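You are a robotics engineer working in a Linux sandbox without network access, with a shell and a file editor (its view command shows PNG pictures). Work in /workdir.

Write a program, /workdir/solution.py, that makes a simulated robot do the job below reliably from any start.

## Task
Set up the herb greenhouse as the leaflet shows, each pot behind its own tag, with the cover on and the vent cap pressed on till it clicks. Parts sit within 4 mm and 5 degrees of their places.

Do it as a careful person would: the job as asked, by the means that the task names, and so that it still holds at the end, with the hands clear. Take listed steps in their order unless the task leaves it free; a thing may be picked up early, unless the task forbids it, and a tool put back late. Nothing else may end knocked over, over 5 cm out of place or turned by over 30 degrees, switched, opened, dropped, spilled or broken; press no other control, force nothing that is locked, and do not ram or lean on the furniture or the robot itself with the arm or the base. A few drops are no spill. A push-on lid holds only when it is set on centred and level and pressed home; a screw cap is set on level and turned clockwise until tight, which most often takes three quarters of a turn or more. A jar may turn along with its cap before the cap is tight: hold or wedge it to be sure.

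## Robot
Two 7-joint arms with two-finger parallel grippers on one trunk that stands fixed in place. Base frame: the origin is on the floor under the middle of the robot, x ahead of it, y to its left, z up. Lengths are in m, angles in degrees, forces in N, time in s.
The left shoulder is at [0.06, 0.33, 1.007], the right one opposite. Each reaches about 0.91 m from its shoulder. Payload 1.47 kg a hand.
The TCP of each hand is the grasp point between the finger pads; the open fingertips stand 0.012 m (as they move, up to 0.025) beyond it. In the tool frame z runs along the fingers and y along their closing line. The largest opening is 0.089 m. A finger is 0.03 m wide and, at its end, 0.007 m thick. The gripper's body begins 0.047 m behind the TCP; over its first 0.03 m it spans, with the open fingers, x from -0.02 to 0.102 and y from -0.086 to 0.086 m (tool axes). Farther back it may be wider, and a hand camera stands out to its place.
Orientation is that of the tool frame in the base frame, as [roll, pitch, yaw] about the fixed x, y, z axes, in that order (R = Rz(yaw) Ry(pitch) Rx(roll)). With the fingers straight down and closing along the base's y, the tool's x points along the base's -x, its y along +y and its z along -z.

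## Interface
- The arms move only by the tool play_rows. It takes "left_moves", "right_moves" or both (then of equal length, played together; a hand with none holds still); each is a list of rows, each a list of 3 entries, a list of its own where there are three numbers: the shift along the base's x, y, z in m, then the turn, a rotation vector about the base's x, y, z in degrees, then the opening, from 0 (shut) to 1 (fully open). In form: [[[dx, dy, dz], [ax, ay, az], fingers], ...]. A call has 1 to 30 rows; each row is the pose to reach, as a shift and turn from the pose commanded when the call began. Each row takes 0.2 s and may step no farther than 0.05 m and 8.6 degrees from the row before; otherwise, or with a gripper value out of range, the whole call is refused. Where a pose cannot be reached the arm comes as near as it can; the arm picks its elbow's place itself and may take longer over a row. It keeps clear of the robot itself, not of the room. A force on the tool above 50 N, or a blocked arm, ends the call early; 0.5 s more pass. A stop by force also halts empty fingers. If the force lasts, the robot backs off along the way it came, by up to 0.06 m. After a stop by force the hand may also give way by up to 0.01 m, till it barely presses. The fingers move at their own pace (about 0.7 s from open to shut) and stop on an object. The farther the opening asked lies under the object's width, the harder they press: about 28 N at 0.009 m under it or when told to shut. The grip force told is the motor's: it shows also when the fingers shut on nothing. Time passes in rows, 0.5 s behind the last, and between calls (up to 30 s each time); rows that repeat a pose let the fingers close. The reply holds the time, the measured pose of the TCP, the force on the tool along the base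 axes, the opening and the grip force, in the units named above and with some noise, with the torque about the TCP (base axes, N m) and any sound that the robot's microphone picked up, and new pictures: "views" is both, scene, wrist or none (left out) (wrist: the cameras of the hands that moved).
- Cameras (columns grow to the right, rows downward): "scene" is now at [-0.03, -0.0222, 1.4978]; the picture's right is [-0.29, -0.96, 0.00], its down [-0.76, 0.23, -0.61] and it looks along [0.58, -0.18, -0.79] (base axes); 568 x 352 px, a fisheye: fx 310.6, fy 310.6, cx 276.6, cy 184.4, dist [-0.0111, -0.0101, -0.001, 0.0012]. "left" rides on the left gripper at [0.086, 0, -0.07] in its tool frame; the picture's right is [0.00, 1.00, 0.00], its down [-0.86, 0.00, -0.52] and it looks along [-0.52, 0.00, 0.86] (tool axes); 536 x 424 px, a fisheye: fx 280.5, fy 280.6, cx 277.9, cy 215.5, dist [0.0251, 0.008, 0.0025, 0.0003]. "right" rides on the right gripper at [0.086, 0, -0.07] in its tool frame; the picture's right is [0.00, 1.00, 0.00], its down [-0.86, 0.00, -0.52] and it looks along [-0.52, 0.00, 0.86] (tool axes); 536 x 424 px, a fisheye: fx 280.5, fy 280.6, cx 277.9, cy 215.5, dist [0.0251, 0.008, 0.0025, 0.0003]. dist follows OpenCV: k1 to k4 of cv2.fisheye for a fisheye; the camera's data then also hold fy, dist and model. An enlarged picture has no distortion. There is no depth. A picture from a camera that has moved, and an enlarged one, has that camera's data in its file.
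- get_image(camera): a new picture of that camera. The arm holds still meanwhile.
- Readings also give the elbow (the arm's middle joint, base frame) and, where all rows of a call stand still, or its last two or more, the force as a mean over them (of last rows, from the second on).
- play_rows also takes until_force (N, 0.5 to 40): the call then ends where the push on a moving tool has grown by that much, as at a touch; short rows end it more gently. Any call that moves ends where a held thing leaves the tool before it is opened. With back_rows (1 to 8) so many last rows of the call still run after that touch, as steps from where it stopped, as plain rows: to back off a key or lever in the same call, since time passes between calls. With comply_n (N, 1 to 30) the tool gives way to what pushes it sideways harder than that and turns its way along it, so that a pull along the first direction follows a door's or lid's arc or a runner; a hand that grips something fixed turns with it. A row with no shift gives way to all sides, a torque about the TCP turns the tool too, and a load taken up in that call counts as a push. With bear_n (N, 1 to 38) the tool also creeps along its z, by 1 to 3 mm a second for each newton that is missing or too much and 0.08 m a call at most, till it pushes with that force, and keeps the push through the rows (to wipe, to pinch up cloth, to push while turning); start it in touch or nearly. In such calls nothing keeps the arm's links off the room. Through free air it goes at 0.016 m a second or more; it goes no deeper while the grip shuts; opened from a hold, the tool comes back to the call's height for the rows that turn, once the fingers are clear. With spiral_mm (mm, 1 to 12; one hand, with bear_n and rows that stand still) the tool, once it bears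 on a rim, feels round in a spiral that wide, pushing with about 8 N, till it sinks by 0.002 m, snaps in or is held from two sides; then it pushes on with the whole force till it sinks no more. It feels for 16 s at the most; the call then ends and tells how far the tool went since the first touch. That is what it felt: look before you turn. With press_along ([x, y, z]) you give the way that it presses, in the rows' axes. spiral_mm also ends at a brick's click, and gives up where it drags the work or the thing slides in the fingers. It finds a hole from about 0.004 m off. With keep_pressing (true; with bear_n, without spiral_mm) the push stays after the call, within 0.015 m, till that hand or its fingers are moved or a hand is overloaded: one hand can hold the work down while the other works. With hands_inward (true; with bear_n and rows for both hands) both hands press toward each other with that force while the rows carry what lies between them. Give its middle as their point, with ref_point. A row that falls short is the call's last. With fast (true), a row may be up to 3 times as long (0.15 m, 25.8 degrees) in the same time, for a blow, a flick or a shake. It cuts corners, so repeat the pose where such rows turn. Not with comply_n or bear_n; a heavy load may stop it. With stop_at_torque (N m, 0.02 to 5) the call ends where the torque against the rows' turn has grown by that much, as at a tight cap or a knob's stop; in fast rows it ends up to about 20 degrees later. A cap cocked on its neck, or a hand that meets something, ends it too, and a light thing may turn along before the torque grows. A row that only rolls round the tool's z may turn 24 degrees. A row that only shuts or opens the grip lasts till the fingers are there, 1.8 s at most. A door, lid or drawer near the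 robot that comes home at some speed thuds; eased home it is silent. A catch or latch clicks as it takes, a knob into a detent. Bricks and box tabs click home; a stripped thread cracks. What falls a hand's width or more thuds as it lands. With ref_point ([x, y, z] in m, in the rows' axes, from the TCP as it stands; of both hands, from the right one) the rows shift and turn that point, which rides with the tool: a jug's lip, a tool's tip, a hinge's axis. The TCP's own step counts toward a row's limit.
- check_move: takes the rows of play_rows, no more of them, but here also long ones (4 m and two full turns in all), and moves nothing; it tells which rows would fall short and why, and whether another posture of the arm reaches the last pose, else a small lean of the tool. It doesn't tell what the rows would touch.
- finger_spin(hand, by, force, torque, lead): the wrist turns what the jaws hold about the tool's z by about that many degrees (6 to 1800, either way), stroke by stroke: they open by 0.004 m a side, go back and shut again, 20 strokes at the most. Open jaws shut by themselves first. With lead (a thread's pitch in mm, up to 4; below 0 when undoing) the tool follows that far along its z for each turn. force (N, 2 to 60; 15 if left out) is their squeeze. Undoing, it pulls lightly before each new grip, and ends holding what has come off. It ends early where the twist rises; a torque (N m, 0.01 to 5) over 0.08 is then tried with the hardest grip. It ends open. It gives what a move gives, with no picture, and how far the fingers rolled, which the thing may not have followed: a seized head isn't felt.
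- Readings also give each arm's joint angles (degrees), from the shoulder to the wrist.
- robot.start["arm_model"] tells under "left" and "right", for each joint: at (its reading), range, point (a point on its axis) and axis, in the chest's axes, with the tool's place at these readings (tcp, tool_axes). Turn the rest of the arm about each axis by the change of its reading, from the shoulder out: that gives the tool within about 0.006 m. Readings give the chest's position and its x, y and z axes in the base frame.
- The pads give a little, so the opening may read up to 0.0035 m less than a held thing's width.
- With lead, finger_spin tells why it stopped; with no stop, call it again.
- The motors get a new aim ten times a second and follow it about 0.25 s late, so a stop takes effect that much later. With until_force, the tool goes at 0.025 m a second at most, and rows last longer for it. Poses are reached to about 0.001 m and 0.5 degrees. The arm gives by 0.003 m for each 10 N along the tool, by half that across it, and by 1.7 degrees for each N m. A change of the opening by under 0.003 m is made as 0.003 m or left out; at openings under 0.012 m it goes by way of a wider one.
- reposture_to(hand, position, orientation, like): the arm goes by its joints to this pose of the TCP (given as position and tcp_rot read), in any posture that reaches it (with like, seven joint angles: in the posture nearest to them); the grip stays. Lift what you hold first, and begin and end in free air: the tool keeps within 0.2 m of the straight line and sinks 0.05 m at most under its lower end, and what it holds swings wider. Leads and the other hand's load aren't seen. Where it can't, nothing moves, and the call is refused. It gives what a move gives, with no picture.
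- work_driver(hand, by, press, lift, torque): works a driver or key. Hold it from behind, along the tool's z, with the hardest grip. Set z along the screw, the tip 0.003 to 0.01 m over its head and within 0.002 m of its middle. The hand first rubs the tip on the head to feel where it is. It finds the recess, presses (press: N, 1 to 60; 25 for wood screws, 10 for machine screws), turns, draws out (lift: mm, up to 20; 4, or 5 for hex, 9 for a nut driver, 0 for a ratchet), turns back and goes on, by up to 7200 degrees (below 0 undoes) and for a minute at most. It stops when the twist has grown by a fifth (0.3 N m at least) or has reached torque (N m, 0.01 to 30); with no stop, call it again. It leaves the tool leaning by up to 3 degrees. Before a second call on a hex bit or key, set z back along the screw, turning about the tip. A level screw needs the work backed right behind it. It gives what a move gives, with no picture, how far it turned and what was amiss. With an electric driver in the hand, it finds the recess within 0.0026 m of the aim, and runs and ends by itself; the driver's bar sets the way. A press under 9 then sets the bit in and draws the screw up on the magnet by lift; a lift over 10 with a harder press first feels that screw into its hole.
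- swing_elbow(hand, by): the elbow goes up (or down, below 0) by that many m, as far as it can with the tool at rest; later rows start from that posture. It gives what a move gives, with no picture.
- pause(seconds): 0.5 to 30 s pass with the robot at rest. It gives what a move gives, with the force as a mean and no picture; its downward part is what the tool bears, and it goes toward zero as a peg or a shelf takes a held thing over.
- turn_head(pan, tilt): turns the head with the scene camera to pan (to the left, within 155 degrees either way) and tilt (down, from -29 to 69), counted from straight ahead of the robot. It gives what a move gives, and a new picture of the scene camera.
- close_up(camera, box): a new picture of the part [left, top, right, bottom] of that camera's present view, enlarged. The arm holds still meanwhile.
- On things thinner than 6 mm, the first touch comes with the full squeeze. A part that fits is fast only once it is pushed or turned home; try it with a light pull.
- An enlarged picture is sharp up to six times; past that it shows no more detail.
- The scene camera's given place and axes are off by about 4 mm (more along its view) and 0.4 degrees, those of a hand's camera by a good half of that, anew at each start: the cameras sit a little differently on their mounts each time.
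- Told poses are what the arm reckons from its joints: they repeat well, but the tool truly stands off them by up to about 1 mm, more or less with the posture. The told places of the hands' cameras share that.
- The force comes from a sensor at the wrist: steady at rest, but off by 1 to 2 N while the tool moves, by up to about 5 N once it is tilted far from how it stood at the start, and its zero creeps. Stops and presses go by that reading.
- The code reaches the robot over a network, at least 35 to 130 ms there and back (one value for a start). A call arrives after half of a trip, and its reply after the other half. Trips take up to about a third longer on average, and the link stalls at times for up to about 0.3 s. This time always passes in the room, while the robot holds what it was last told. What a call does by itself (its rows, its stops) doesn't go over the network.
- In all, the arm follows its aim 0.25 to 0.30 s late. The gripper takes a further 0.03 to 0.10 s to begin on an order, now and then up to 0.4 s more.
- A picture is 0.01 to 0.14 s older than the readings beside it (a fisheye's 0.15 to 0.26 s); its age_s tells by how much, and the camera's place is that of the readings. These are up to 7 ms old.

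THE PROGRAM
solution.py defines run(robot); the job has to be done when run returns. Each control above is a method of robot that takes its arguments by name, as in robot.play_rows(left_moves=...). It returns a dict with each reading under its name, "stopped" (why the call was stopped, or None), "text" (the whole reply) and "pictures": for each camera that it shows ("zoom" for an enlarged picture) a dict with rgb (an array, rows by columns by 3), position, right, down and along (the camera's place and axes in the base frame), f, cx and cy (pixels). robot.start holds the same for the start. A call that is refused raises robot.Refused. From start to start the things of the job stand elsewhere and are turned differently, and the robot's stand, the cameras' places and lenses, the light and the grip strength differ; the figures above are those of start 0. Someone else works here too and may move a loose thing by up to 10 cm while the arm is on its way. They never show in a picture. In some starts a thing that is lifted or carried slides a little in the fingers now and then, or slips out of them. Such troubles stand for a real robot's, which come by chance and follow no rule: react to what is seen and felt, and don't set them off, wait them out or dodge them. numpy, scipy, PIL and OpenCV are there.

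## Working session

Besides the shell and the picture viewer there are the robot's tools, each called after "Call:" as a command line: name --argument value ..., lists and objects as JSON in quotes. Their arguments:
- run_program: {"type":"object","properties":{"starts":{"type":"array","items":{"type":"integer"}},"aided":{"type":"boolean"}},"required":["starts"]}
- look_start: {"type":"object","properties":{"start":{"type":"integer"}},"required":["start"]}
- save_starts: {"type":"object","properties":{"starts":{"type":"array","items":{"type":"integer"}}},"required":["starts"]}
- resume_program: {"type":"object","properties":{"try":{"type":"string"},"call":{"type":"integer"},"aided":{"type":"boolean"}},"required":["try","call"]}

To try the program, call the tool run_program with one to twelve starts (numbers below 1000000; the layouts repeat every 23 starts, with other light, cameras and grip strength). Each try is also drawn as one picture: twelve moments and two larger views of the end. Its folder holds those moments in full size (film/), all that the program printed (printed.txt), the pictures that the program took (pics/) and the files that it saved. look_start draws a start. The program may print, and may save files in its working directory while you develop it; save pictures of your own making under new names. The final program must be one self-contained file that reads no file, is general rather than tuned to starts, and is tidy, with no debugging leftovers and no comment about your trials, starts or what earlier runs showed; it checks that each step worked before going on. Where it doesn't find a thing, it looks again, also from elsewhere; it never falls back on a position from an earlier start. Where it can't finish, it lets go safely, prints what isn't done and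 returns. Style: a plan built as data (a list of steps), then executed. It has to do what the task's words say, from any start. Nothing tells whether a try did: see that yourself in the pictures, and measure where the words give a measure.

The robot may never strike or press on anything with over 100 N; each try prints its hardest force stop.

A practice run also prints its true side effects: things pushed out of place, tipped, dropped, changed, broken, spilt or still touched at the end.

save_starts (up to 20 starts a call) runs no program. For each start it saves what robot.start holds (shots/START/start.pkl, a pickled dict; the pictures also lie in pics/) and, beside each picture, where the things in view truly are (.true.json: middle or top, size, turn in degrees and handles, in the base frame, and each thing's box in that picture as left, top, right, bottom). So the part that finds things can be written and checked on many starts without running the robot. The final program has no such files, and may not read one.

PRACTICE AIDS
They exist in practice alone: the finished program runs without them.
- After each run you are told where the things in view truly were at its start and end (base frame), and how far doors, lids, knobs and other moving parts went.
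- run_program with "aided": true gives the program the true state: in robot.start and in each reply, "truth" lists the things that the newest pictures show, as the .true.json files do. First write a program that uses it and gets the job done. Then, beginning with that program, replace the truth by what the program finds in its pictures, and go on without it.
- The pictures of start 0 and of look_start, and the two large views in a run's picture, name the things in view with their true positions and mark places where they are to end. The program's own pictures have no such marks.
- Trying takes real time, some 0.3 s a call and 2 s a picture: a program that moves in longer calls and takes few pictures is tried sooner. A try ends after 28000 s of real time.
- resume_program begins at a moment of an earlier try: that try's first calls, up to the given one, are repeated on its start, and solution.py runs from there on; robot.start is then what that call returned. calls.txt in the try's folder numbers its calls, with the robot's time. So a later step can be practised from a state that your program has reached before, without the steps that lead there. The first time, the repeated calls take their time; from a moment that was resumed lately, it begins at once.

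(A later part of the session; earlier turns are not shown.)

```bash
cd /workdir && cat src/a_head.py src/b_geom.py src/i_plan.py
```

```text
"""Sets up the herb greenhouse: deck, pots, tags, cover and vent cap.

Lengths are in m and angles in degrees. A pose is a 4 x 4 matrix in the base frame.
"""
from collections import namedtuple
from contextlib import suppress
from copy import copy
from itertools import product

import cv2
import numpy as np
from numpy.linalg import inv, norm
from scipy.spatial import ConvexHull
from scipy.spatial.transform import Rotation


class Trouble(Exception):
    """Something did not go as meant; the step may be tried again."""


# ---------------------------------------------------------------- geometry

UP = np.array([0.0, 0.0, 1.0])


def unit(vectors):
    return vectors / np.maximum(norm(vectors, axis=-1, keepdims=True), 1e-12)


def dot(a, b):
    return np.sum(a * b, axis=-1, keepdims=True)


def pose_of(position=(0, 0, 0), rotation=np.eye(3)):
    pose = np.eye(4)
    pose[:3, :3], pose[:3, 3] = rotation, position
    return pose


def turn(vector):
    return Rotation.from_rotvec(vector, degrees=True).as_matrix()


def turn_vector(rotation):
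    return Rotation.from_matrix(rotation).as_rotvec(degrees=True)


def upright(position, yaw=0.0):
    return pose_of(position, turn(yaw * UP))


def place(pose, points):
    """Points of a pose's frame in the base frame; for a stack of poses, a stack of them."""
    turned = np.asarray(points, float) @ np.swapaxes(pose[..., :3, :3], -1, -2)
    return turned + (pose[:3, 3] if pose.ndim == 2 else pose[:, None, :3, 3])


def shifted(pose, shift):
    return pose_of(pose[:3, 3] + shift, pose[:3, :3])


def nudged(pose, step, pivot=(0, 0, 0)):
    """The pose shifted by step[:3] and turned by step[3:] about a point of its own frame."""
    rotation = turn(step[3:]) @ pose[:3, :3]
    return pose_of(place(pose, pivot) + step[:3] - rotation @ pivot, rotation)


def between(start, goal):
    """The step that nudges start to goal."""
    return np.append(goal[:3, 3] - start[:3, 3], turn_vector(goal[:3, :3] @ start[:3, :3].T))


def heading(vector):
    return float(np.degrees(np.arctan2(vector[1], vector[0])))


def yaw_of(pose):
    return heading(pose[:3, 0])


def tilt_of(pose):
    return float(np.degrees(np.arccos(np.clip(pose[2, 2], -1, 1))))


def nearest(angle, to, period):
    return to + (angle - to + period / 2) % period - period / 2


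def apart(a, b):
    """Level distance between two poses."""
    return float(norm(a[:2, 3] - b[:2, 3]))


def circle(radius, z, x=0.0, y=0.0, count=36):
    a = np.linspace(0, 2 * np.pi, count, endpoint=False)
    return np.stack([x + radius * np.cos(a), y + radius * np.sin(a), np.full(count, z)], 1)


def box(xs, ys, zs):
    return np.array([(x, y, z) for x in xs for y in ys for z in zs], float)


def rectangle(length, width, z, x=0.0, y=0.0):
    return box((x - length / 2, x + length / 2), (y - width / 2, y + width / 2), (z,))


def cylinder(radius, low, high):
    return np.vstack([circle(radius, low), circle(radius, high)])


def rounded(length, width, radius, heights):
    return np.vstack([circle(radius, z, x, y, 12) for z in heights
                      for x, y, _ in rectangle(length - 2 * radius, width - 2 * radius, 0)])


def skin(solids, spacing):
    """Points all over the faces of convex bodies."""
    patches = []
    for body in solids:
        for face in body[ConvexHull(body).simplices]:
            steps = np.linspace(0, 1, int(norm(face - np.roll(face, 1, 0), axis=1).max() / spacing) + 2)
            patches.append(np.array([(a, b, 1 - a - b) for a in steps for b in steps if a + b < 1.0001]) @ face)
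    points = np.vstack(list(solids) + patches)
    kept = np.unique(np.round(points / spacing), axis=0, return_index=True)[1]
    return points[np.union1d(kept, [points.argmin(0), points.argmax(0)])]


class Relief:
    """A map of how high things stand over the table, each widened by a margin."""

    CELL, CORNER, SIZE = 0.002, (0.1, -1.0), (550, 1000)

    def __init__(self, bodies, floor, margin=0.0):
        top = np.full(self.SIZE, floor, np.float32)
        for body in sorted(bodies, key=lambda body: body[:, 2].max()):
            corners = np.int32(16 * (body[:, :2] - self.CORNER)[:, ::-1] / self.CELL)
            cv2.fillConvexPoly(top, cv2.convexHull(corners), max(floor, body[:, 2].max()), shift=4)
        self.top = cv2.dilate(top, cv2.getStructuringElement(cv2.MORPH_ELLIPSE, (2 * int(margin / self.CELL) + 1,) * 2))

    def under(self, points):
        cells = np.clip(np.rint((points[..., :2] - self.CORNER) / self.CELL), 0, np.subtract(self.SIZE, 1)).astype(int)
        return self.top[cells[..., 0], cells[..., 1]]

    def gap(self, points):
        """How far a body's points could sink before one of them touches."""
        return (points[..., 2] - self.under(points)).min(-1)


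# ---------------------------------------------------------------- the plan

TRIES = 9
# After a failed try, the plan goes on from so many steps back. After as many as its patience,
# a step is left to the look that follows, when there may be more room.
Step = namedtuple("Step", "title action check parts back patience", defaults=[0, TRIES])
# The bays that are far from the parts come first, so that nothing is carried over a plant.
POTS, TAGS = ([f"{herb} {kind}" for herb in reversed(HERBS)] for kind in ("pot", "tag"))
ALL = ["trough", *POTS, "cap", *TAGS, "cover", "deck"]
PLAN = [
    Step("find the parts", Job.find_all, Job.check_found, ALL),
    Step("read the leaflet", Job.read_leaflet, Job.check_found, ["trough"]),
    Step("look closely at each part", Job.find_each, Job.check_found, ALL),
    Step("lay the deck in the trough", Job.put, Job.check_seated, ["deck"]),
    *(Step(f"hang the {pot} in its hole", Job.put, Job.check_seated, [pot], patience=4) for pot in POTS),
    Step("look over the pots", Job.look_over, Job.check_placed, POTS),
    *(Step(f"stick the {tag} in its slot", Job.put, Job.check_seated, [tag], patience=4) for tag in TAGS),
    Step("look over the pots and tags", Job.look_over, Job.check_placed, POTS + TAGS),
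    Step("put the cover on", Job.put, Job.check_closed, ["cover"], back=1),
    Step("set the cap on the vent", Job.put, Job.check_seated, ["cap"]),
    Step("press the cap till it clicks", Job.press, Job.check_clicked, ["cap"], back=1),
]


def attempt(job, title, parts, *actions):
    """Runs the actions on the parts and tells whether all went well."""
    try:
        for action in actions:
            action(job, *(job.parts[name] for name in parts))
    except (Trouble, job.robot.Refused, ValueError, cv2.error) as trouble:
        print(f"{title}: {trouble}")
        return False
    return True


def run(robot):
    """Works through the plan. Where a step keeps failing, it ends with empty hands and tells what is left."""
    job, index, failures = Job(robot), 0, [0] * len(PLAN)
    while index < len(PLAN) and max(failures) < TRIES:
        step = PLAN[index]
        if attempt(job, step.title, step.parts, step.action, step.check):
            index += 1
        else:
            attempt(job, "freeing the hand", [], Job.recover)
            failures[index] += 1
            index += 1 if failures[index] == step.patience < TRIES else -step.back
    attempt(job, "parking", [], Job.park)
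    undone = [step.title for step in PLAN[index:]]
    print("Not done: " + "; ".join(undone) if undone else "The greenhouse is set up.")
```

```bash
cd /workdir && cat src/d_view.py src/e_fit.py
```

```text
# ---------------------------------------------------------------- pictures

class View:
    """A picture, its camera's pose, and the convex bodies that hide parts of it."""

    def __init__(self, picture, pose=None, blockers=()):
        self.rgb = np.asarray(picture["rgb"], np.float32)
        axes = np.array([picture["right"], picture["down"], picture["along"]], float).T
        self.pose = pose_of(picture["position"], axes) if pose is None else pose
        self.focal = np.array([picture["f"], picture.get("fy", picture["f"])], float)
        self.middle = np.array([picture["cx"], picture["cy"]], float)
        self.dist = picture["dist"] if picture.get("model") == "fisheye" else None
        self.from_afar = pose is None
        self.blockers = list(blockers)
        self.fields = {}

    def past(self, bodies):
        """The same view with more bodies in the way."""
        other = copy(self)
        other.blockers = self.blockers + list(bodies)
        return other

    def flat(self, points):
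        """Points on the camera's unit plane."""
        local = (np.asarray(points, float) - self.pose[:3, 3]) @ self.pose[:3, :3]
        return local[..., :2] / np.maximum(local[..., 2:], 1e-4)

    def project(self, points):
        flat = self.flat(points)
        if self.dist is not None:
            radius = np.maximum(norm(flat, axis=-1, keepdims=True), 1e-9)
            angle = np.arctan(radius)
            flat = flat * angle * (1 + sum(k * angle ** (2 * i + 2) for i, k in enumerate(self.dist))) / radius
        return flat * self.focal + self.middle

    def slid(self, pose, level):
        """A pose moved along the line of sight to a height."""
        ray = (pose - self.pose)[:3, 3]
        return shifted(pose, ray * (level - pose[2, 3]) / ray[2])

    def pixel_size(self, point):
        return float(norm(point - self.pose[:3, 3]) / self.focal[0])

    def hull(self, points):
        """Indices of the points that make a convex body's outline, clockwise in the picture."""
        return cv2.convexHull((1000 * self.flat(points)).astype(np.float32), returnPoints=False)[:, 0]

    def covered(self, points, body, margin=0.0):
        """Which points lie within the outline of a convex body, widened by margin pixels."""
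        corners = self.flat(body[self.hull(body)])
        sides = np.roll(corners, -1, 0) - corners
        outward = sides[:, ::-1] * (1, -1) / np.maximum(norm(sides, axis=1, keepdims=True), 1e-12)
        beyond = self.flat(points) @ outward.T - (corners * outward).sum(1)
        return beyond.max(-1) * self.focal[0] < margin

    def shows(self, points, margin=3.0):
        pixels = self.project(points)
        seen = ((pixels > margin) & (pixels < np.array(self.rgb.shape[1::-1]) - 1 - margin)).all(-1)
        for body in self.blockers:
            seen &= ~self.covered(points, body, margin)
        return seen

    def field(self, name):
        if name not in self.fields:
            self.fields[name] = FIELDS[name](cv2.GaussianBlur(self.rgb, (0, 0), 0.8)).astype(np.float32)
        return self.fields[name]


def sample(image, pixels):
    pixels = np.asarray(pixels, np.float32)
    grid = pixels.reshape(-1, pixels.shape[-2], 2)
    values = cv2.remap(image, grid[..., 0], grid[..., 1], cv2.INTER_LINEAR, borderMode=cv2.BORDER_REPLICATE)
    return values.reshape(pixels.shape[:-1] + image.shape[2:])


def share(rgb, weights):
    """A mix of the colour channels, relative to the brightness."""
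    return rgb @ np.array(weights, np.float32) / (rgb.mean(-1) + 25)


FIELDS = {
    "bright": lambda rgb: rgb.max(-1) / 150,
    "light": lambda rgb: rgb.mean(-1) / 150,
    "dark": lambda rgb: -rgb.max(-1) / 150,
    "white": lambda rgb: rgb.min(-1) / 120,
    "not white": lambda rgb: -rgb.min(-1) / 120,
    "grey": lambda rgb: share(rgb, (-1.5, 0, 1.5)) - rgb.mean(-1) / 200,
    "green": lambda rgb: share(rgb, (-1, 1, 0)),
    "red": lambda rgb: share(rgb, (1.5, -2.7, 1.2)),
    "yellow": lambda rgb: share(rgb, (-1.5, 3, -1.5)),
    "blue": lambda rgb: share(rgb, (-0.7, 0, 0.7)),
}


# Each tint's red and blue, less its green, relative to the brightness.
PAINTS = {"red": (0.5, -0.27), "yellow": (0.15, -0.48), "green": (-0.28, -0.3), "blue": (-0.08, 0.2)}
TINTS = {**PAINTS, "wood": (0.18, -0.23), "pale": (0.02, -0.04)}


def has_tint(rgb, name):
    chroma = np.stack([share(rgb, (1, -1, 0)), share(rgb, (0, -1, 1))], -1)
    return norm(chroma[..., None, :] - list(TINTS.values()), axis=-1).argmin(-1) == list(TINTS).index(name)

# ---------------------------------------------------------------- fitting outlines to pictures

# A convex body, or with chain an open clockwise line, inside which the named field is higher.
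Outline = namedtuple("Outline", "field points chain behind", defaults=(False, ()))
Fit = namedtuple("Fit", "pose support seen")


def trace(view, pose, outline, margin=2.5):
    """Points along the visible part of an outline, in the thing's frame, and their outward normals."""
    corners = outline.points
    if not outline.chain:
        order = view.hull(place(pose, corners))
        corners = corners[np.append(order, order[0])]
    run = np.append(0, np.cumsum(norm(np.diff(view.project(place(pose, corners)), axis=0), axis=1)))
    count = int(np.clip(run[-1] / 2.5, 4, 160))
    at = (np.arange(count) + 0.5) * run[-1] / count
    points, ahead = (np.stack([np.interp(s, run, c) for c in corners.T], 1) for s in (at, at + 0.05))
    world = place(pose, points)
    along = view.project(place(pose, ahead)) - view.project(world)
    normals = along[:, ::-1] * (1, -1) / np.maximum(norm(along, axis=1, keepdims=True), 1e-9)
    seen = view.shows(world, margin)
    for body in outline.behind:
        seen &= ~view.covered(world, place(pose, body), margin)
    return points[seen], normals[seen], count


def find_edges(field, pixels, normals, reach):
    """Where the field falls most steeply along each normal: offsets in pixels, and the falls."""
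    steps = np.arange(-np.ceil(reach) - 1.5, np.ceil(reach) + 1.6, 0.5)
    profiles = sample(field, pixels[:, None] + normals[:, None] * steps[:, None])
    falls, steps = profiles[:, :-4] - profiles[:, 4:], steps[2:-2]
    peaks = (falls[:, 1:-1] >= falls[:, :-2]) & (falls[:, 1:-1] >= falls[:, 2:])
    liking = falls[:, 1:-1] * peaks * (1 - 0.5 * (steps[1:-1] / steps[-1]) ** 2)
    best, rows = liking.argmax(1) + 1, np.arange(len(pixels))
    before, fall, after = (falls[rows, best + k] for k in (-1, 0, 1))
    fine = np.clip(0.5 * (before - after) / np.minimum(before - 2 * fall + after, -1e-9), -1, 1)
    return steps[best] + 0.5 * fine, np.where(liking.max(1) > 0, fall, 0.0)


def fit(views, pose, outlines, spread, reaches, pivot=(0, 0, 0)):
    """Moves a thing's pose till its outlines lie on the pictures' edges.

    spread tells how far each of the six coordinates may be off; reaches are the search distances of
    the passes. support is the share of the visible outline that found an edge, seen the visible share.
    """
    units = np.diag(np.asarray(spread, float))[np.flatnonzero(spread)]
    state = np.zeros(len(units))
    for reach in reaches:
        now = nudged(pose, state @ units, pivot)
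        probes = [nudged(pose, state @ units + 0.01 * unit, pivot) for unit in units]
        tables = []
        for view in views:
            window = max(1.5, reach / view.pixel_size(place(now, pivot)))
            for outline in outlines:
                points, normals, count = trace(view, now, outline)
                if len(points):
                    pixels = view.project(place(now, points))
                    slopes = [((view.project(place(p, points)) - pixels) * normals).sum(1) / 0.01 for p in probes]
                    tables.append(np.column_stack([*find_edges(view.field(outline.field), pixels, normals, window),
                                                   np.tile((window, 1 / count), (len(points), 1)), *slopes]))
        if not tables:
            return Fit(pose, 0.0, 0.0)
        table = np.vstack(tables)
        (offsets, falls, windows, shares), slopes = table[:, :4].T, table[:, 4:]
        trust = np.clip((falls - 0.015) / 0.06, 0, 1)
        step = np.zeros(len(units))
        for tightness in (1, 1, 2, 2, 4, 4):
            misses = offsets - slopes @ step
            weights = trust / (1 + (misses / np.maximum(windows / tightness, 0.6)) ** 2) ** 2
            normal = slopes.T @ (slopes * weights[:, None]) + np.eye(len(units))
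            step = np.linalg.solve(normal, slopes.T @ (weights * offsets) - state)
        state = state + step
    found = (trust > 0.3) & (np.abs(offsets - slopes @ step) < np.maximum(1.0, windows / 2))
    return Fit(nudged(pose, state @ units, pivot), np.average(found, weights=shares),
               shares.sum() / len(views) / len(outlines))


def painted(view, pose, outlines, colour):
    """The share of a thing's outline that has its colour just inside."""
    hits = [np.zeros(0)]
    for outline in outlines:
        points, normals, _ = trace(view, pose, outline)
        if outline.field == colour and len(points):
            inside = view.project(place(pose, points)) - normals * 0.0015 / view.pixel_size(pose[:3, 3])
            hits.append(has_tint(sample(view.rgb, inside), colour))
    return np.concatenate(hits).sum() / max(1, len(np.concatenate(hits)))


def ripple(view, ring, count):
    """The wave of dark spots, count of them, round a ring of points: its strength and its phase."""
    values = sample(view.field("bright"), view.project(ring))
    return -np.fft.rfft(values)[count] / max(values.sum(), 1e-6)


def slope_map(image):
    return np.dstack(np.gradient(cv2.GaussianBlur(image, (0, 0), 1.2)))


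def sweep(view, outlines, poses, radius, cell, count):
    """The poses that match the picture's edges best when slid level by up to radius, with their scores."""
    eye, middle = view.pose[:3, 3], poses[0][:3, 3]
    level = np.mean([place(poses[0], outline.points)[:, 2].mean() for outline in outlines])
    shadows = [[(eye + (p - eye) * (level - eye[2]) / (p[:, 2:] - eye[2]) - middle)[:, :2] / cell
                for p in (place(pose, outline.points) for outline in outlines)] for pose in poses]
    half, slide = int(max(np.abs(s).max() for group in shadows for s in group)) + 5, int(radius / cell)
    steps = np.arange(-half - slide, half + slide + 1) * cell
    grid = np.dstack(np.meshgrid(middle[0] + steps, middle[1] + steps) + (np.full((len(steps),) * 2, level),))
    pixels, seen = view.project(grid), view.shows(grid, 4.0)[..., None]
    blur = max(0.3, 0.5 * cell / view.pixel_size(middle))
    slopes = {}
    for name in {outline.field for outline in outlines}:
        slope = slope_map(sample(cv2.GaussianBlur(view.field(name), (0, 0), blur), pixels))
        slopes[name] = (seen * slope / (norm(slope, axis=2, keepdims=True) + 0.015)).astype(np.float32)
    scores = []
    for group in shadows:
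        score, weight = 0, 0
        for name, slope in slopes.items():
            mask = np.zeros((2 * half + 1,) * 2, np.float32)
            for outline, shadow in zip(outlines, group):
                if outline.field == name:
                    cv2.fillConvexPoly(mask, cv2.convexHull(np.int32(16 * (shadow + half))), 1.0, shift=4)
            pattern = slope_map(mask)
            score = score + cv2.matchTemplate(slope, pattern, cv2.TM_CCORR)
            weight += norm(pattern, axis=2).sum()
        scores.append(score / weight)
    best, which = np.max(scores, 0), np.argmax(scores, 0)
    rows, columns = np.nonzero(best >= cv2.dilate(best, np.ones((7, 7))))
    peaks = sorted(zip(best[rows, columns], rows, columns), reverse=True)[:count]
    return [(score, shifted(poses[which[r, c]], cell * np.array([c - slide, r - slide, 0]))) for score, r, c in peaks]
```

```bash
cd /workdir && cat src/f_parts.py
```

```text
# ---------------------------------------------------------------- the parts
# Each part's frame has z up and its origin in the middle of its underside (the deck's: of its top face).
# x runs from front to back when the part is in place; the long sides and the tags' faces run along y.

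HERBS = {"basil": "red", "chives": "blue", "sage": "yellow"}
TABLE, BOARD, RAILS = 0.74, 0.010, 0.012
TROUGH_SIZE, TROUGH_WALL = (0.120, 0.280, 0.062), 0.0045
DECK_SIZE, DECK_SEAT = (0.106, 0.266, 0.003), 0.0537
BAYS, HOLE_X, HOLE_RADIUS = (0.078, 0.0, -0.078), 0.014, 0.0243
SLOT_X, SOCKET_TOP = -0.0362, 0.0125
POT_RADIUS, POT_HEIGHT, POT_COLLAR, POT_DEPTH, PLANT_TOP = 0.027, 0.054, 0.042, 0.040, 0.078
TAG_WIDTH, TAG_HEIGHT, TAG_NECK, STEM_WIDTH, TAG_THICKNESS = 0.0356, 0.050, 0.024, 0.0115, 0.003
COVER_SIZE, ROOF, NECK_RADIUS, NECK_TOP = (0.105, 0.265, 0.077), 0.0755, 0.014, 0.097
CAP_RADIUS, CAP_HEIGHT, CAP_DEPTH = 0.0185, 0.014, 0.007
VENT_RING, VENT_RADIUS = 0.009, 0.002

ROUND, EITHER_WAY = range(0, 360, 15), (0, 180)
TO_AND_FRO = np.array([(x, 0, 0) for x in (0, 0, -1, 1, -2, 2, -3, 3)])
ALL_ROUND = np.array([(0, 0, 0)] * 2 + [way * axis for axis in (*np.eye(3), *2 * np.eye(3)[:2]) for way in (1, -1)])

# A way to lie: the poses over a table at z = 0, the outlines to search for, and those for a close look.
# A part in a steady rest is level, on one of the supports that it may have at first.
Rest = namedtuple("Rest", "poses outlines close steady")
# solids: convex bodies. spins: the turns about z that leave it alike. cell: the step of a search.
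# supports: the heights on which it may stand. stable: the pitches in which it can be laid down.
# held, seated: what shows of it in these states. holder: what stays behind when it is taken.
# vents: how many holes tell its top from an underside of the same shape. clear: one can see through it.
Shape = namedtuple("Shape", "solids colour spins cell supports stable rests held seated holder vents clear",
                   defaults=[(), 0, False])
# The jaws close along one of the axes, from opening to width, and open again to release. They reach past
# point by depth, less short. pitches: the least, the best and the largest lean of the fingers against the
# part's z when it is set on its seat. askew: how far it is turned about its z when it is let go, so that it
# tips into the pose that is meant. A part's first hold is the one for setting it on its seat.
Hold = namedtuple("Hold", "point axes depth width opening release pitches askew short", defaults=[(), (0,), 0])
# The part is looked at from standoff (nearer, higher) and at the heights over its seat, where mark shows
# the seat. At brink, just over its guide, it is lined up to within leeway (x, y, yaw). It is lowered to sink,
# or up to drop higher where the hand needs room, and must come down to within slack. tries: where to try,
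# in units of leeway. Under the height entry it is in its guide already.
Setting = namedtuple("Setting", "standoff heights mark brink leeway sink drop slack tries entry",
                     defaults=[ALL_ROUND, 0])


def laid(solids, level, yaw, pitch=0, roll=0):
    """The pose in which a part, so turned, has its middle over the origin and its lowest point on level."""
    rotation = Rotation.from_euler("ZXY", (yaw, roll, pitch), degrees=True).as_matrix()
    points = np.vstack(solids) @ rotation.T
    return pose_of((*-(points.min(0) + points.max(0))[:2] / 2, level - points[:, 2].min()), rotation)


def rests(solids, outlines, levels, yaws, leans=((0, 0),), close=None, steady=False):
    return [Rest([laid(solids, level, yaw, *lean) for yaw in yaws], outlines, close or outlines, steady)
            for level in levels for lean in leans]


def sides(turns):
    return [turn(side * UP)[:, 1] for side in turns]


def make_trough():
    x, y, z = np.multiply(TROUGH_SIZE, (0.5, 0.5, 1))
    walls = [box((s * x, s * (x - TROUGH_WALL)), (-y, y), (0, z)) for s in (1, -1)]
    walls += [box((-x, x), (s * y, s * (y - TROUGH_WALL)), (0, z)) for s in (1, -1)]
    outlines = [Outline("green", rounded(2 * x, 2 * y, 0.006, (0.002, z - 0.001)))]
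    ways = rests(walls, outlines, [0], range(-90, 90, 5), steady=True)
    return Part("trough", Shape(walls, None, EITHER_WAY, 0.004, [0], (), ways, (), outlines))


def make_deck(trough):
    raised = [box((-0.018, 0.018), (y - 0.002, y + 0.002), (0, 0.027)) for y in (-0.118, 0.118)]
    raised += [box((SLOT_X - 0.006, SLOT_X + 0.006), (y - 0.0125, y + 0.0125), (0, SOCKET_TOP)) for y in BAYS]
    plate = np.vstack([rectangle(*DECK_SIZE[:2], z) for z in (0.0, -DECK_SIZE[2])])
    solids = [plate] + raised
    holes = [Outline("not white", circle(HOLE_RADIUS, 0, HOLE_X, y), behind=raised) for y in BAYS]
    slots = [Outline("dark", rectangle(0.004, 0.013, SOCKET_TOP, SLOT_X, y)) for y in BAYS]
    outlines = holes + slots + [Outline("white", plate[:4], behind=raised)]
    ways = rests(solids, outlines, (BOARD + RAILS, BOARD / 2), range(0, 360, 5), steady=True)
    ways += rests(solids, outlines, (0.005, 0.045), range(0, 360, 6), [(0, 0), (25, 0), (-25, 0), (0, 15), (0, -15)])
    ways += rests(solids, outlines, [0.005], range(0, 360, 6), [(50, 0), (-50, 0)])
    shape = Shape(solids, None, [0], 0.003, (0, BOARD, BOARD + RAILS), (), ways, outlines, holes + slots)
    hold = Hold((SLOT_X, 0, 0.0067), sides(EITHER_WAY), 0.0057, 0.024, 0.040, 0.036, (8, 25, 45))
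    setting = Setting((0.04, 0.05), (0.025,), (), 0.015, (0.0007, 0.0006, 0.3), -0.006, 0.001, 0.003)
    return Part("deck", shape, [hold], setting, trough, DECK_SEAT * UP)


def make_pot(herb, deck):
    colour = HERBS[herb]
    collar = cylinder(POT_RADIUS, POT_COLLAR, POT_HEIGHT)
    cone = np.vstack([circle(0.0235, POT_COLLAR), circle(0.017, 0.0)])
    body = np.vstack([collar, circle(0.017, 0.0)])
    soil = Outline("dark", circle(POT_RADIUS - 0.0025, POT_HEIGHT))
    standing, hanging = [soil, Outline(colour, body)], [soil, Outline(colour, collar)]
    lying = [Outline(colour, collar, behind=[cone]), Outline(colour, cone, behind=[collar])]
    ways = rests([body], standing, [BOARD / 2], [0], steady=True)
    ways += rests([body], hanging, [DECK_SEAT - POT_DEPTH], [0]) + rests([body], standing, [DECK_SEAT], [0])
    ways += rests([body], lying, (0.005, 0.03, 0.055), ROUND, [(77, 0)])
    ways += rests([body], standing, (0.005, 0.035), range(0, 360, 30), [(25, 0), (50, 0)])
    solids = [collar, cone, cylinder(0.011, POT_HEIGHT, PLANT_TOP)]
    shape = Shape(solids, colour, ROUND, 0.002, (0, BOARD), (0, 77), ways, standing, hanging)
    holds = [Hold((0, 0, 0.048), sides(ROUND), 0.011, 2 * POT_RADIUS, 0.074, 0.061, (0, 25, 65)),
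             Hold((0, 0, 0.018), sides(ROUND), 0.009, 0.043, 0.054, 0.074),
             Hold((0, 0, POT_HEIGHT / 2), [UP, -UP], 0.009, POT_HEIGHT, 0.07, 0.07, short=0.017)]
    setting = Setting((0.04, 0.09), (0.05,), [Outline("not white", circle(HOLE_RADIUS, POT_DEPTH))],
                      0.046, (0.002, 0.002, 0), 0.001, 0.02, 0.008)
    return Part(herb + " pot", shape, holds, setting, deck, (HOLE_X, 0, -POT_DEPTH))


def make_tag(herb, deck):
    colour, half, stem = HERBS[herb], TAG_WIDTH / 2, STEM_WIDTH / 2
    profiles = ([(half, TAG_NECK), (half, TAG_HEIGHT - 0.0033), (half - 0.001, TAG_HEIGHT - 0.001),
                 (half - 0.0033, TAG_HEIGHT)], [(0.003, 0.0), (stem, 0.005), (stem, TAG_NECK)])
    solids = [np.vstack([box((-TAG_THICKNESS / 2, TAG_THICKNESS / 2), (-y, y), (z,)) for y, z in profile])
              for profile in profiles]
    head, foot = (Outline(colour, body, behind=[other]) for body, other in (solids, solids[::-1]))
    ways = rests(solids, [head], [BOARD], range(-90, 90, 15), steady=True)
    ways += rests(solids, [head], [DECK_SEAT + SOCKET_TOP - TAG_NECK], range(-90, 90, 15))
    ways += rests(solids, [head, foot], (0.005, 0.03, 0.055), ROUND,
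                  [(90, 0), (55, 0), (125, 0), (20, 0), (160, 0), (90, 40), (90, -40), (0, 90)])
    shape = Shape(solids, colour, EITHER_WAY, 0.002, [BOARD], [90], ways, [head, foot], [head],
                  holder=[box((-0.008, 0.008), (-0.012, 0.012), (0, 0.026))])
    holds = [Hold((0, 0, 0.040), sides(EITHER_WAY), 0.013, TAG_WIDTH, 0.050, 0.044, (0, 22, 66)),
             Hold((0, 0, 0.012), sides(EITHER_WAY), 0.003, STEM_WIDTH, 0.024, 0.024),
             Hold((0, 0, TAG_HEIGHT / 2), [UP, -UP], 0.003, TAG_HEIGHT, 0.062, 0.062),
             Hold((0, 0, 0.041), sides((90, 270)), 0.002, TAG_THICKNESS, 0.024, 0.04, askew=(70, -70))]
    setting = Setting((0.0, 0.07), (0.036, 0.028), [Outline("dark", rectangle(0.004, 0.013, TAG_NECK))],
                      0.026, (0.0005, 0.001, 0), -0.003, 0.009, 0.003, TO_AND_FRO, 0.019)
    return Part(herb + " tag", shape, holds, setting, deck, (SLOT_X, 0, SOCKET_TOP - TAG_NECK))


def make_cover(trough):
    """The clear walls look grey; through the roof, their lower edge frames a lighter patch."""
    length, width = COVER_SIZE[0] - 0.004, COVER_SIZE[1] - 0.004
    solids = [np.vstack([rectangle(*COVER_SIZE[:2], z) for z in (0, COVER_SIZE[2])]),
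              cylinder(NECK_RADIUS, COVER_SIZE[2], NECK_TOP)]
    vent = Outline("dark", circle(0.011, NECK_TOP))
    walls = [Outline("grey", rounded(length, width, 0.003, (0.0, COVER_SIZE[2] - 0.001))), vent]
    ways = rests(solids, walls, [BOARD / 2], range(-90, 90, 5), close=[vent], steady=True)
    ways += rests(solids, walls, (0.005, 0.06), range(0, 360, 6), [(0, 0), (20, 0), (0, 12)], close=[vent])
    shape = Shape(solids, None, EITHER_WAY, 0.003, (0, BOARD), (), ways,
                  [Outline("light", rectangle(length, width, 0.0015)), vent], [vent], clear=True)
    hold = Hold((0, 0, COVER_SIZE[2] + 0.010), sides(ROUND), 0.007, 2 * NECK_RADIUS, 0.05, 0.05, (8, 26, 45))
    setting = Setting((0.0, 0.065), (0.06,), (), 0.013, (0.001, 0.001, 0.4), -0.006, 0.001, 0.0028)
    return Part("cover", shape, [hold], setting, trough, DECK_SEAT * UP)


def make_cap(cover):
    solids = [cylinder(CAP_RADIUS, 0, CAP_HEIGHT)]
    top = [Outline("green", circle(CAP_RADIUS - 0.0002, CAP_HEIGHT - 0.001))]
    whole = [Outline("green", cylinder(CAP_RADIUS - 0.0002, 0.0005, CAP_HEIGHT - 0.001))]
    levels = (0.005, 0.03, DECK_SEAT + COVER_SIZE[2])
    ways = rests(solids, top, [BOARD / 2], [0], steady=True)
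    ways += rests(solids, whole, levels, [0]) + rests(solids, whole, levels, ROUND, [(30, 0), (90, 0)])
    shape = Shape(solids, "green", ROUND, 0.002, (0, BOARD), (0, 90), ways, whole, top, vents=8)
    hold = Hold((0, 0, 0.007), sides(ROUND), 0.0055, 2 * CAP_RADIUS, 0.06, 0.05, (0, 20, 65))
    setting = Setting((0.04, 0.017), (0.013,), [Outline("dark", circle(0.011, CAP_DEPTH))],
                      0.010, (0.0008, 0.0008, 0), -0.003, 0.001, 0.003)
    return Part("cap", shape, [hold], setting, cover, (NECK_TOP - CAP_DEPTH) * UP)


class Part:
    """A part of the kit, whose seat is a pose in the frame of its base.

    It is placed once it has been seen on its seat, and upset while it may lie in any pose.
    """

    def __init__(self, name, shape, holds=(), setting=None, base=None, seat=(0, 0, 0)):
        self.name, self.shape, self.holds, self.setting = name, shape, holds, setting
        self.base, self.seat = base, pose_of(seat)
        self.skin = skin(shape.solids, 0.03 * norm(np.ptp(np.vstack(shape.solids), axis=0)))
        self.centre = (self.skin.min(0) + self.skin.max(0)) / 2
        self.radius = norm(self.skin - self.centre, axis=1).max()
        self.pose = self.first_pose = None
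        self.rest, self.views, self.drags = None, [], []
        self.placed, self.upset, self.height_known = base is None, False, False

    def solids(self):
        return [place(self.pose, body) for body in self.shape.solids]

    def middle(self):
        return place(self.pose, self.centre)

    def lowest(self, pose):
        return place(pose, self.skin)[..., 2].min(-1)

    def top(self, way):
        """Where a finger bears on it to draw it along: on top, a little behind where it is held."""
        points = place(self.pose, self.skin)
        spot = place(self.pose, self.holds[0].point) - 0.16 * self.holds[0].width * unit(way)
        return np.append(spot[:2], points[norm((points - spot)[:, :2], axis=1) < 0.005, 2].max(initial=spot[2]))

    def spread(self, shift, tilt, yaw):
        """How far off each coordinate of its pose may be; an upright round part has no yaw to find."""
        yaw = yaw if tilt or self.shape.spins is not ROUND else 0
        return [shift, shift, 0 if self.height_known else shift, tilt, tilt, yaw]

    def flipped(self, pose):
        return pose @ nudged(np.eye(4), np.array([0, 0, 0, 180, 0, 0]), self.centre)

    def alike(self, pose, flips=False):
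        """Of the poses in which it would look the same, the one nearest to the last."""
        poses = [one @ upright((0, 0, 0), spin) for one in (pose, self.flipped(pose))[:1 + flips]
                 for spin in self.shape.spins]
        return min(poses, key=lambda one: norm((one - self.pose)[:3, :3]))

    def seat_pose(self):
        return self.base.pose @ self.seat

    def height(self):
        """How high it is over its seat."""
        return (self.pose - self.seat_pose())[2, 3]

    def vent_holes(self, view, pose):
        """How strongly its ring of vent holes shows in a view, and their outlines."""
        count = self.shape.vents
        wave = ripple(view, place(pose, circle(VENT_RING, CAP_HEIGHT, count=64)), count)
        middles = circle(VENT_RING, 0, count=count) @ turn(np.angle(wave, deg=True) / count * UP)
        return abs(wave), [Outline("dark", circle(VENT_RADIUS, CAP_HEIGHT, x, y, 12)) for x, y, _ in middles]


def make_parts():
    """All parts by name. The bay of each pot and tag is filled in from the leaflet."""
    trough = make_trough()
    deck, cover = make_deck(trough), make_cover(trough)
    herbs = [make(herb, deck) for make in (make_pot, make_tag) for herb in HERBS]
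    return {part.name: part for part in (trough, deck, *herbs, cover, make_cap(cover))}


def paper_corners(view):
    """The corners of the largest sheet of paper in a view, the lower ones first and the left of each pair first."""
    rgb = cv2.GaussianBlur(view.rgb, (0, 0), 1.0)
    paper = has_tint(rgb, "pale") & (rgb.min(-1) > 0.6 * np.percentile(rgb.min(-1), 95))
    patches = cv2.findContours(cv2.erode(np.uint8(paper), np.ones((5, 5))), cv2.RETR_EXTERNAL, cv2.CHAIN_APPROX_NONE)[0]
    if not patches:
        raise Trouble("the leaflet is nowhere to be seen")
    border = max(patches, key=cv2.contourArea)[:, 0]
    return border[(border @ [(-1, 1, -1, 1), (1, 1, -1, -1)]).argmax(0)]


def leaning_sheet(view, corners, table):
    """Level strips that follow a sheet which stands on the table."""
    eye = view.pose[:3, 3]
    rays = np.column_stack([(corners - view.middle) / view.focal, np.ones(4)]) @ view.pose[:3, :3].T
    foot = eye + rays[:2] * (table - eye[2]) / rays[:2, 2:]
    top = eye + rays[2:] * (np.linalg.pinv(rays[2:].T * (1, -1)) @ (foot[0] - foot[1]))[:, None]
    edges = np.linspace(foot, top, 12)
    return [np.vstack(pair) for pair in zip(edges, edges[1:])]


def herbs_on_leaflet(view, corners):
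    """The herbs from left to right as the leaflet's largest drawing of the pots has them."""
    rgb = cv2.GaussianBlur(view.rgb, (0, 0), 1.0)
    sheet = cv2.fillConvexPoly(np.zeros(rgb.shape[:2], np.float32), cv2.convexHull(corners), 1.0)
    width = int(np.ptp(corners[:, 0])) + 1
    masks = [cv2.GaussianBlur(sheet * has_tint(rgb, colour), (0, 0), width / 100) for colour in HERBS.values()]
    group = cv2.minMaxLoc(np.prod([cv2.GaussianBlur(mask, (0, 0), width / 25) for mask in masks], axis=0))[3]
    near = cv2.circle(np.zeros_like(sheet), group, width // 10, 1.0, cv2.FILLED)
    spots = {herb: cv2.minMaxLoc(near * (1.5 * mask - 0.5 * sum(masks)))[3] for herb, mask in zip(HERBS, masks)}
    herbs = sorted(spots, key=spots.get)
    steps = np.diff([spots[herb] for herb in herbs], axis=0) / width
    if (steps[:, 0] < 0.02).any() or (np.abs(steps) > 0.09).any():
        raise Trouble("the leaflet can't be made out")
    return herbs
```

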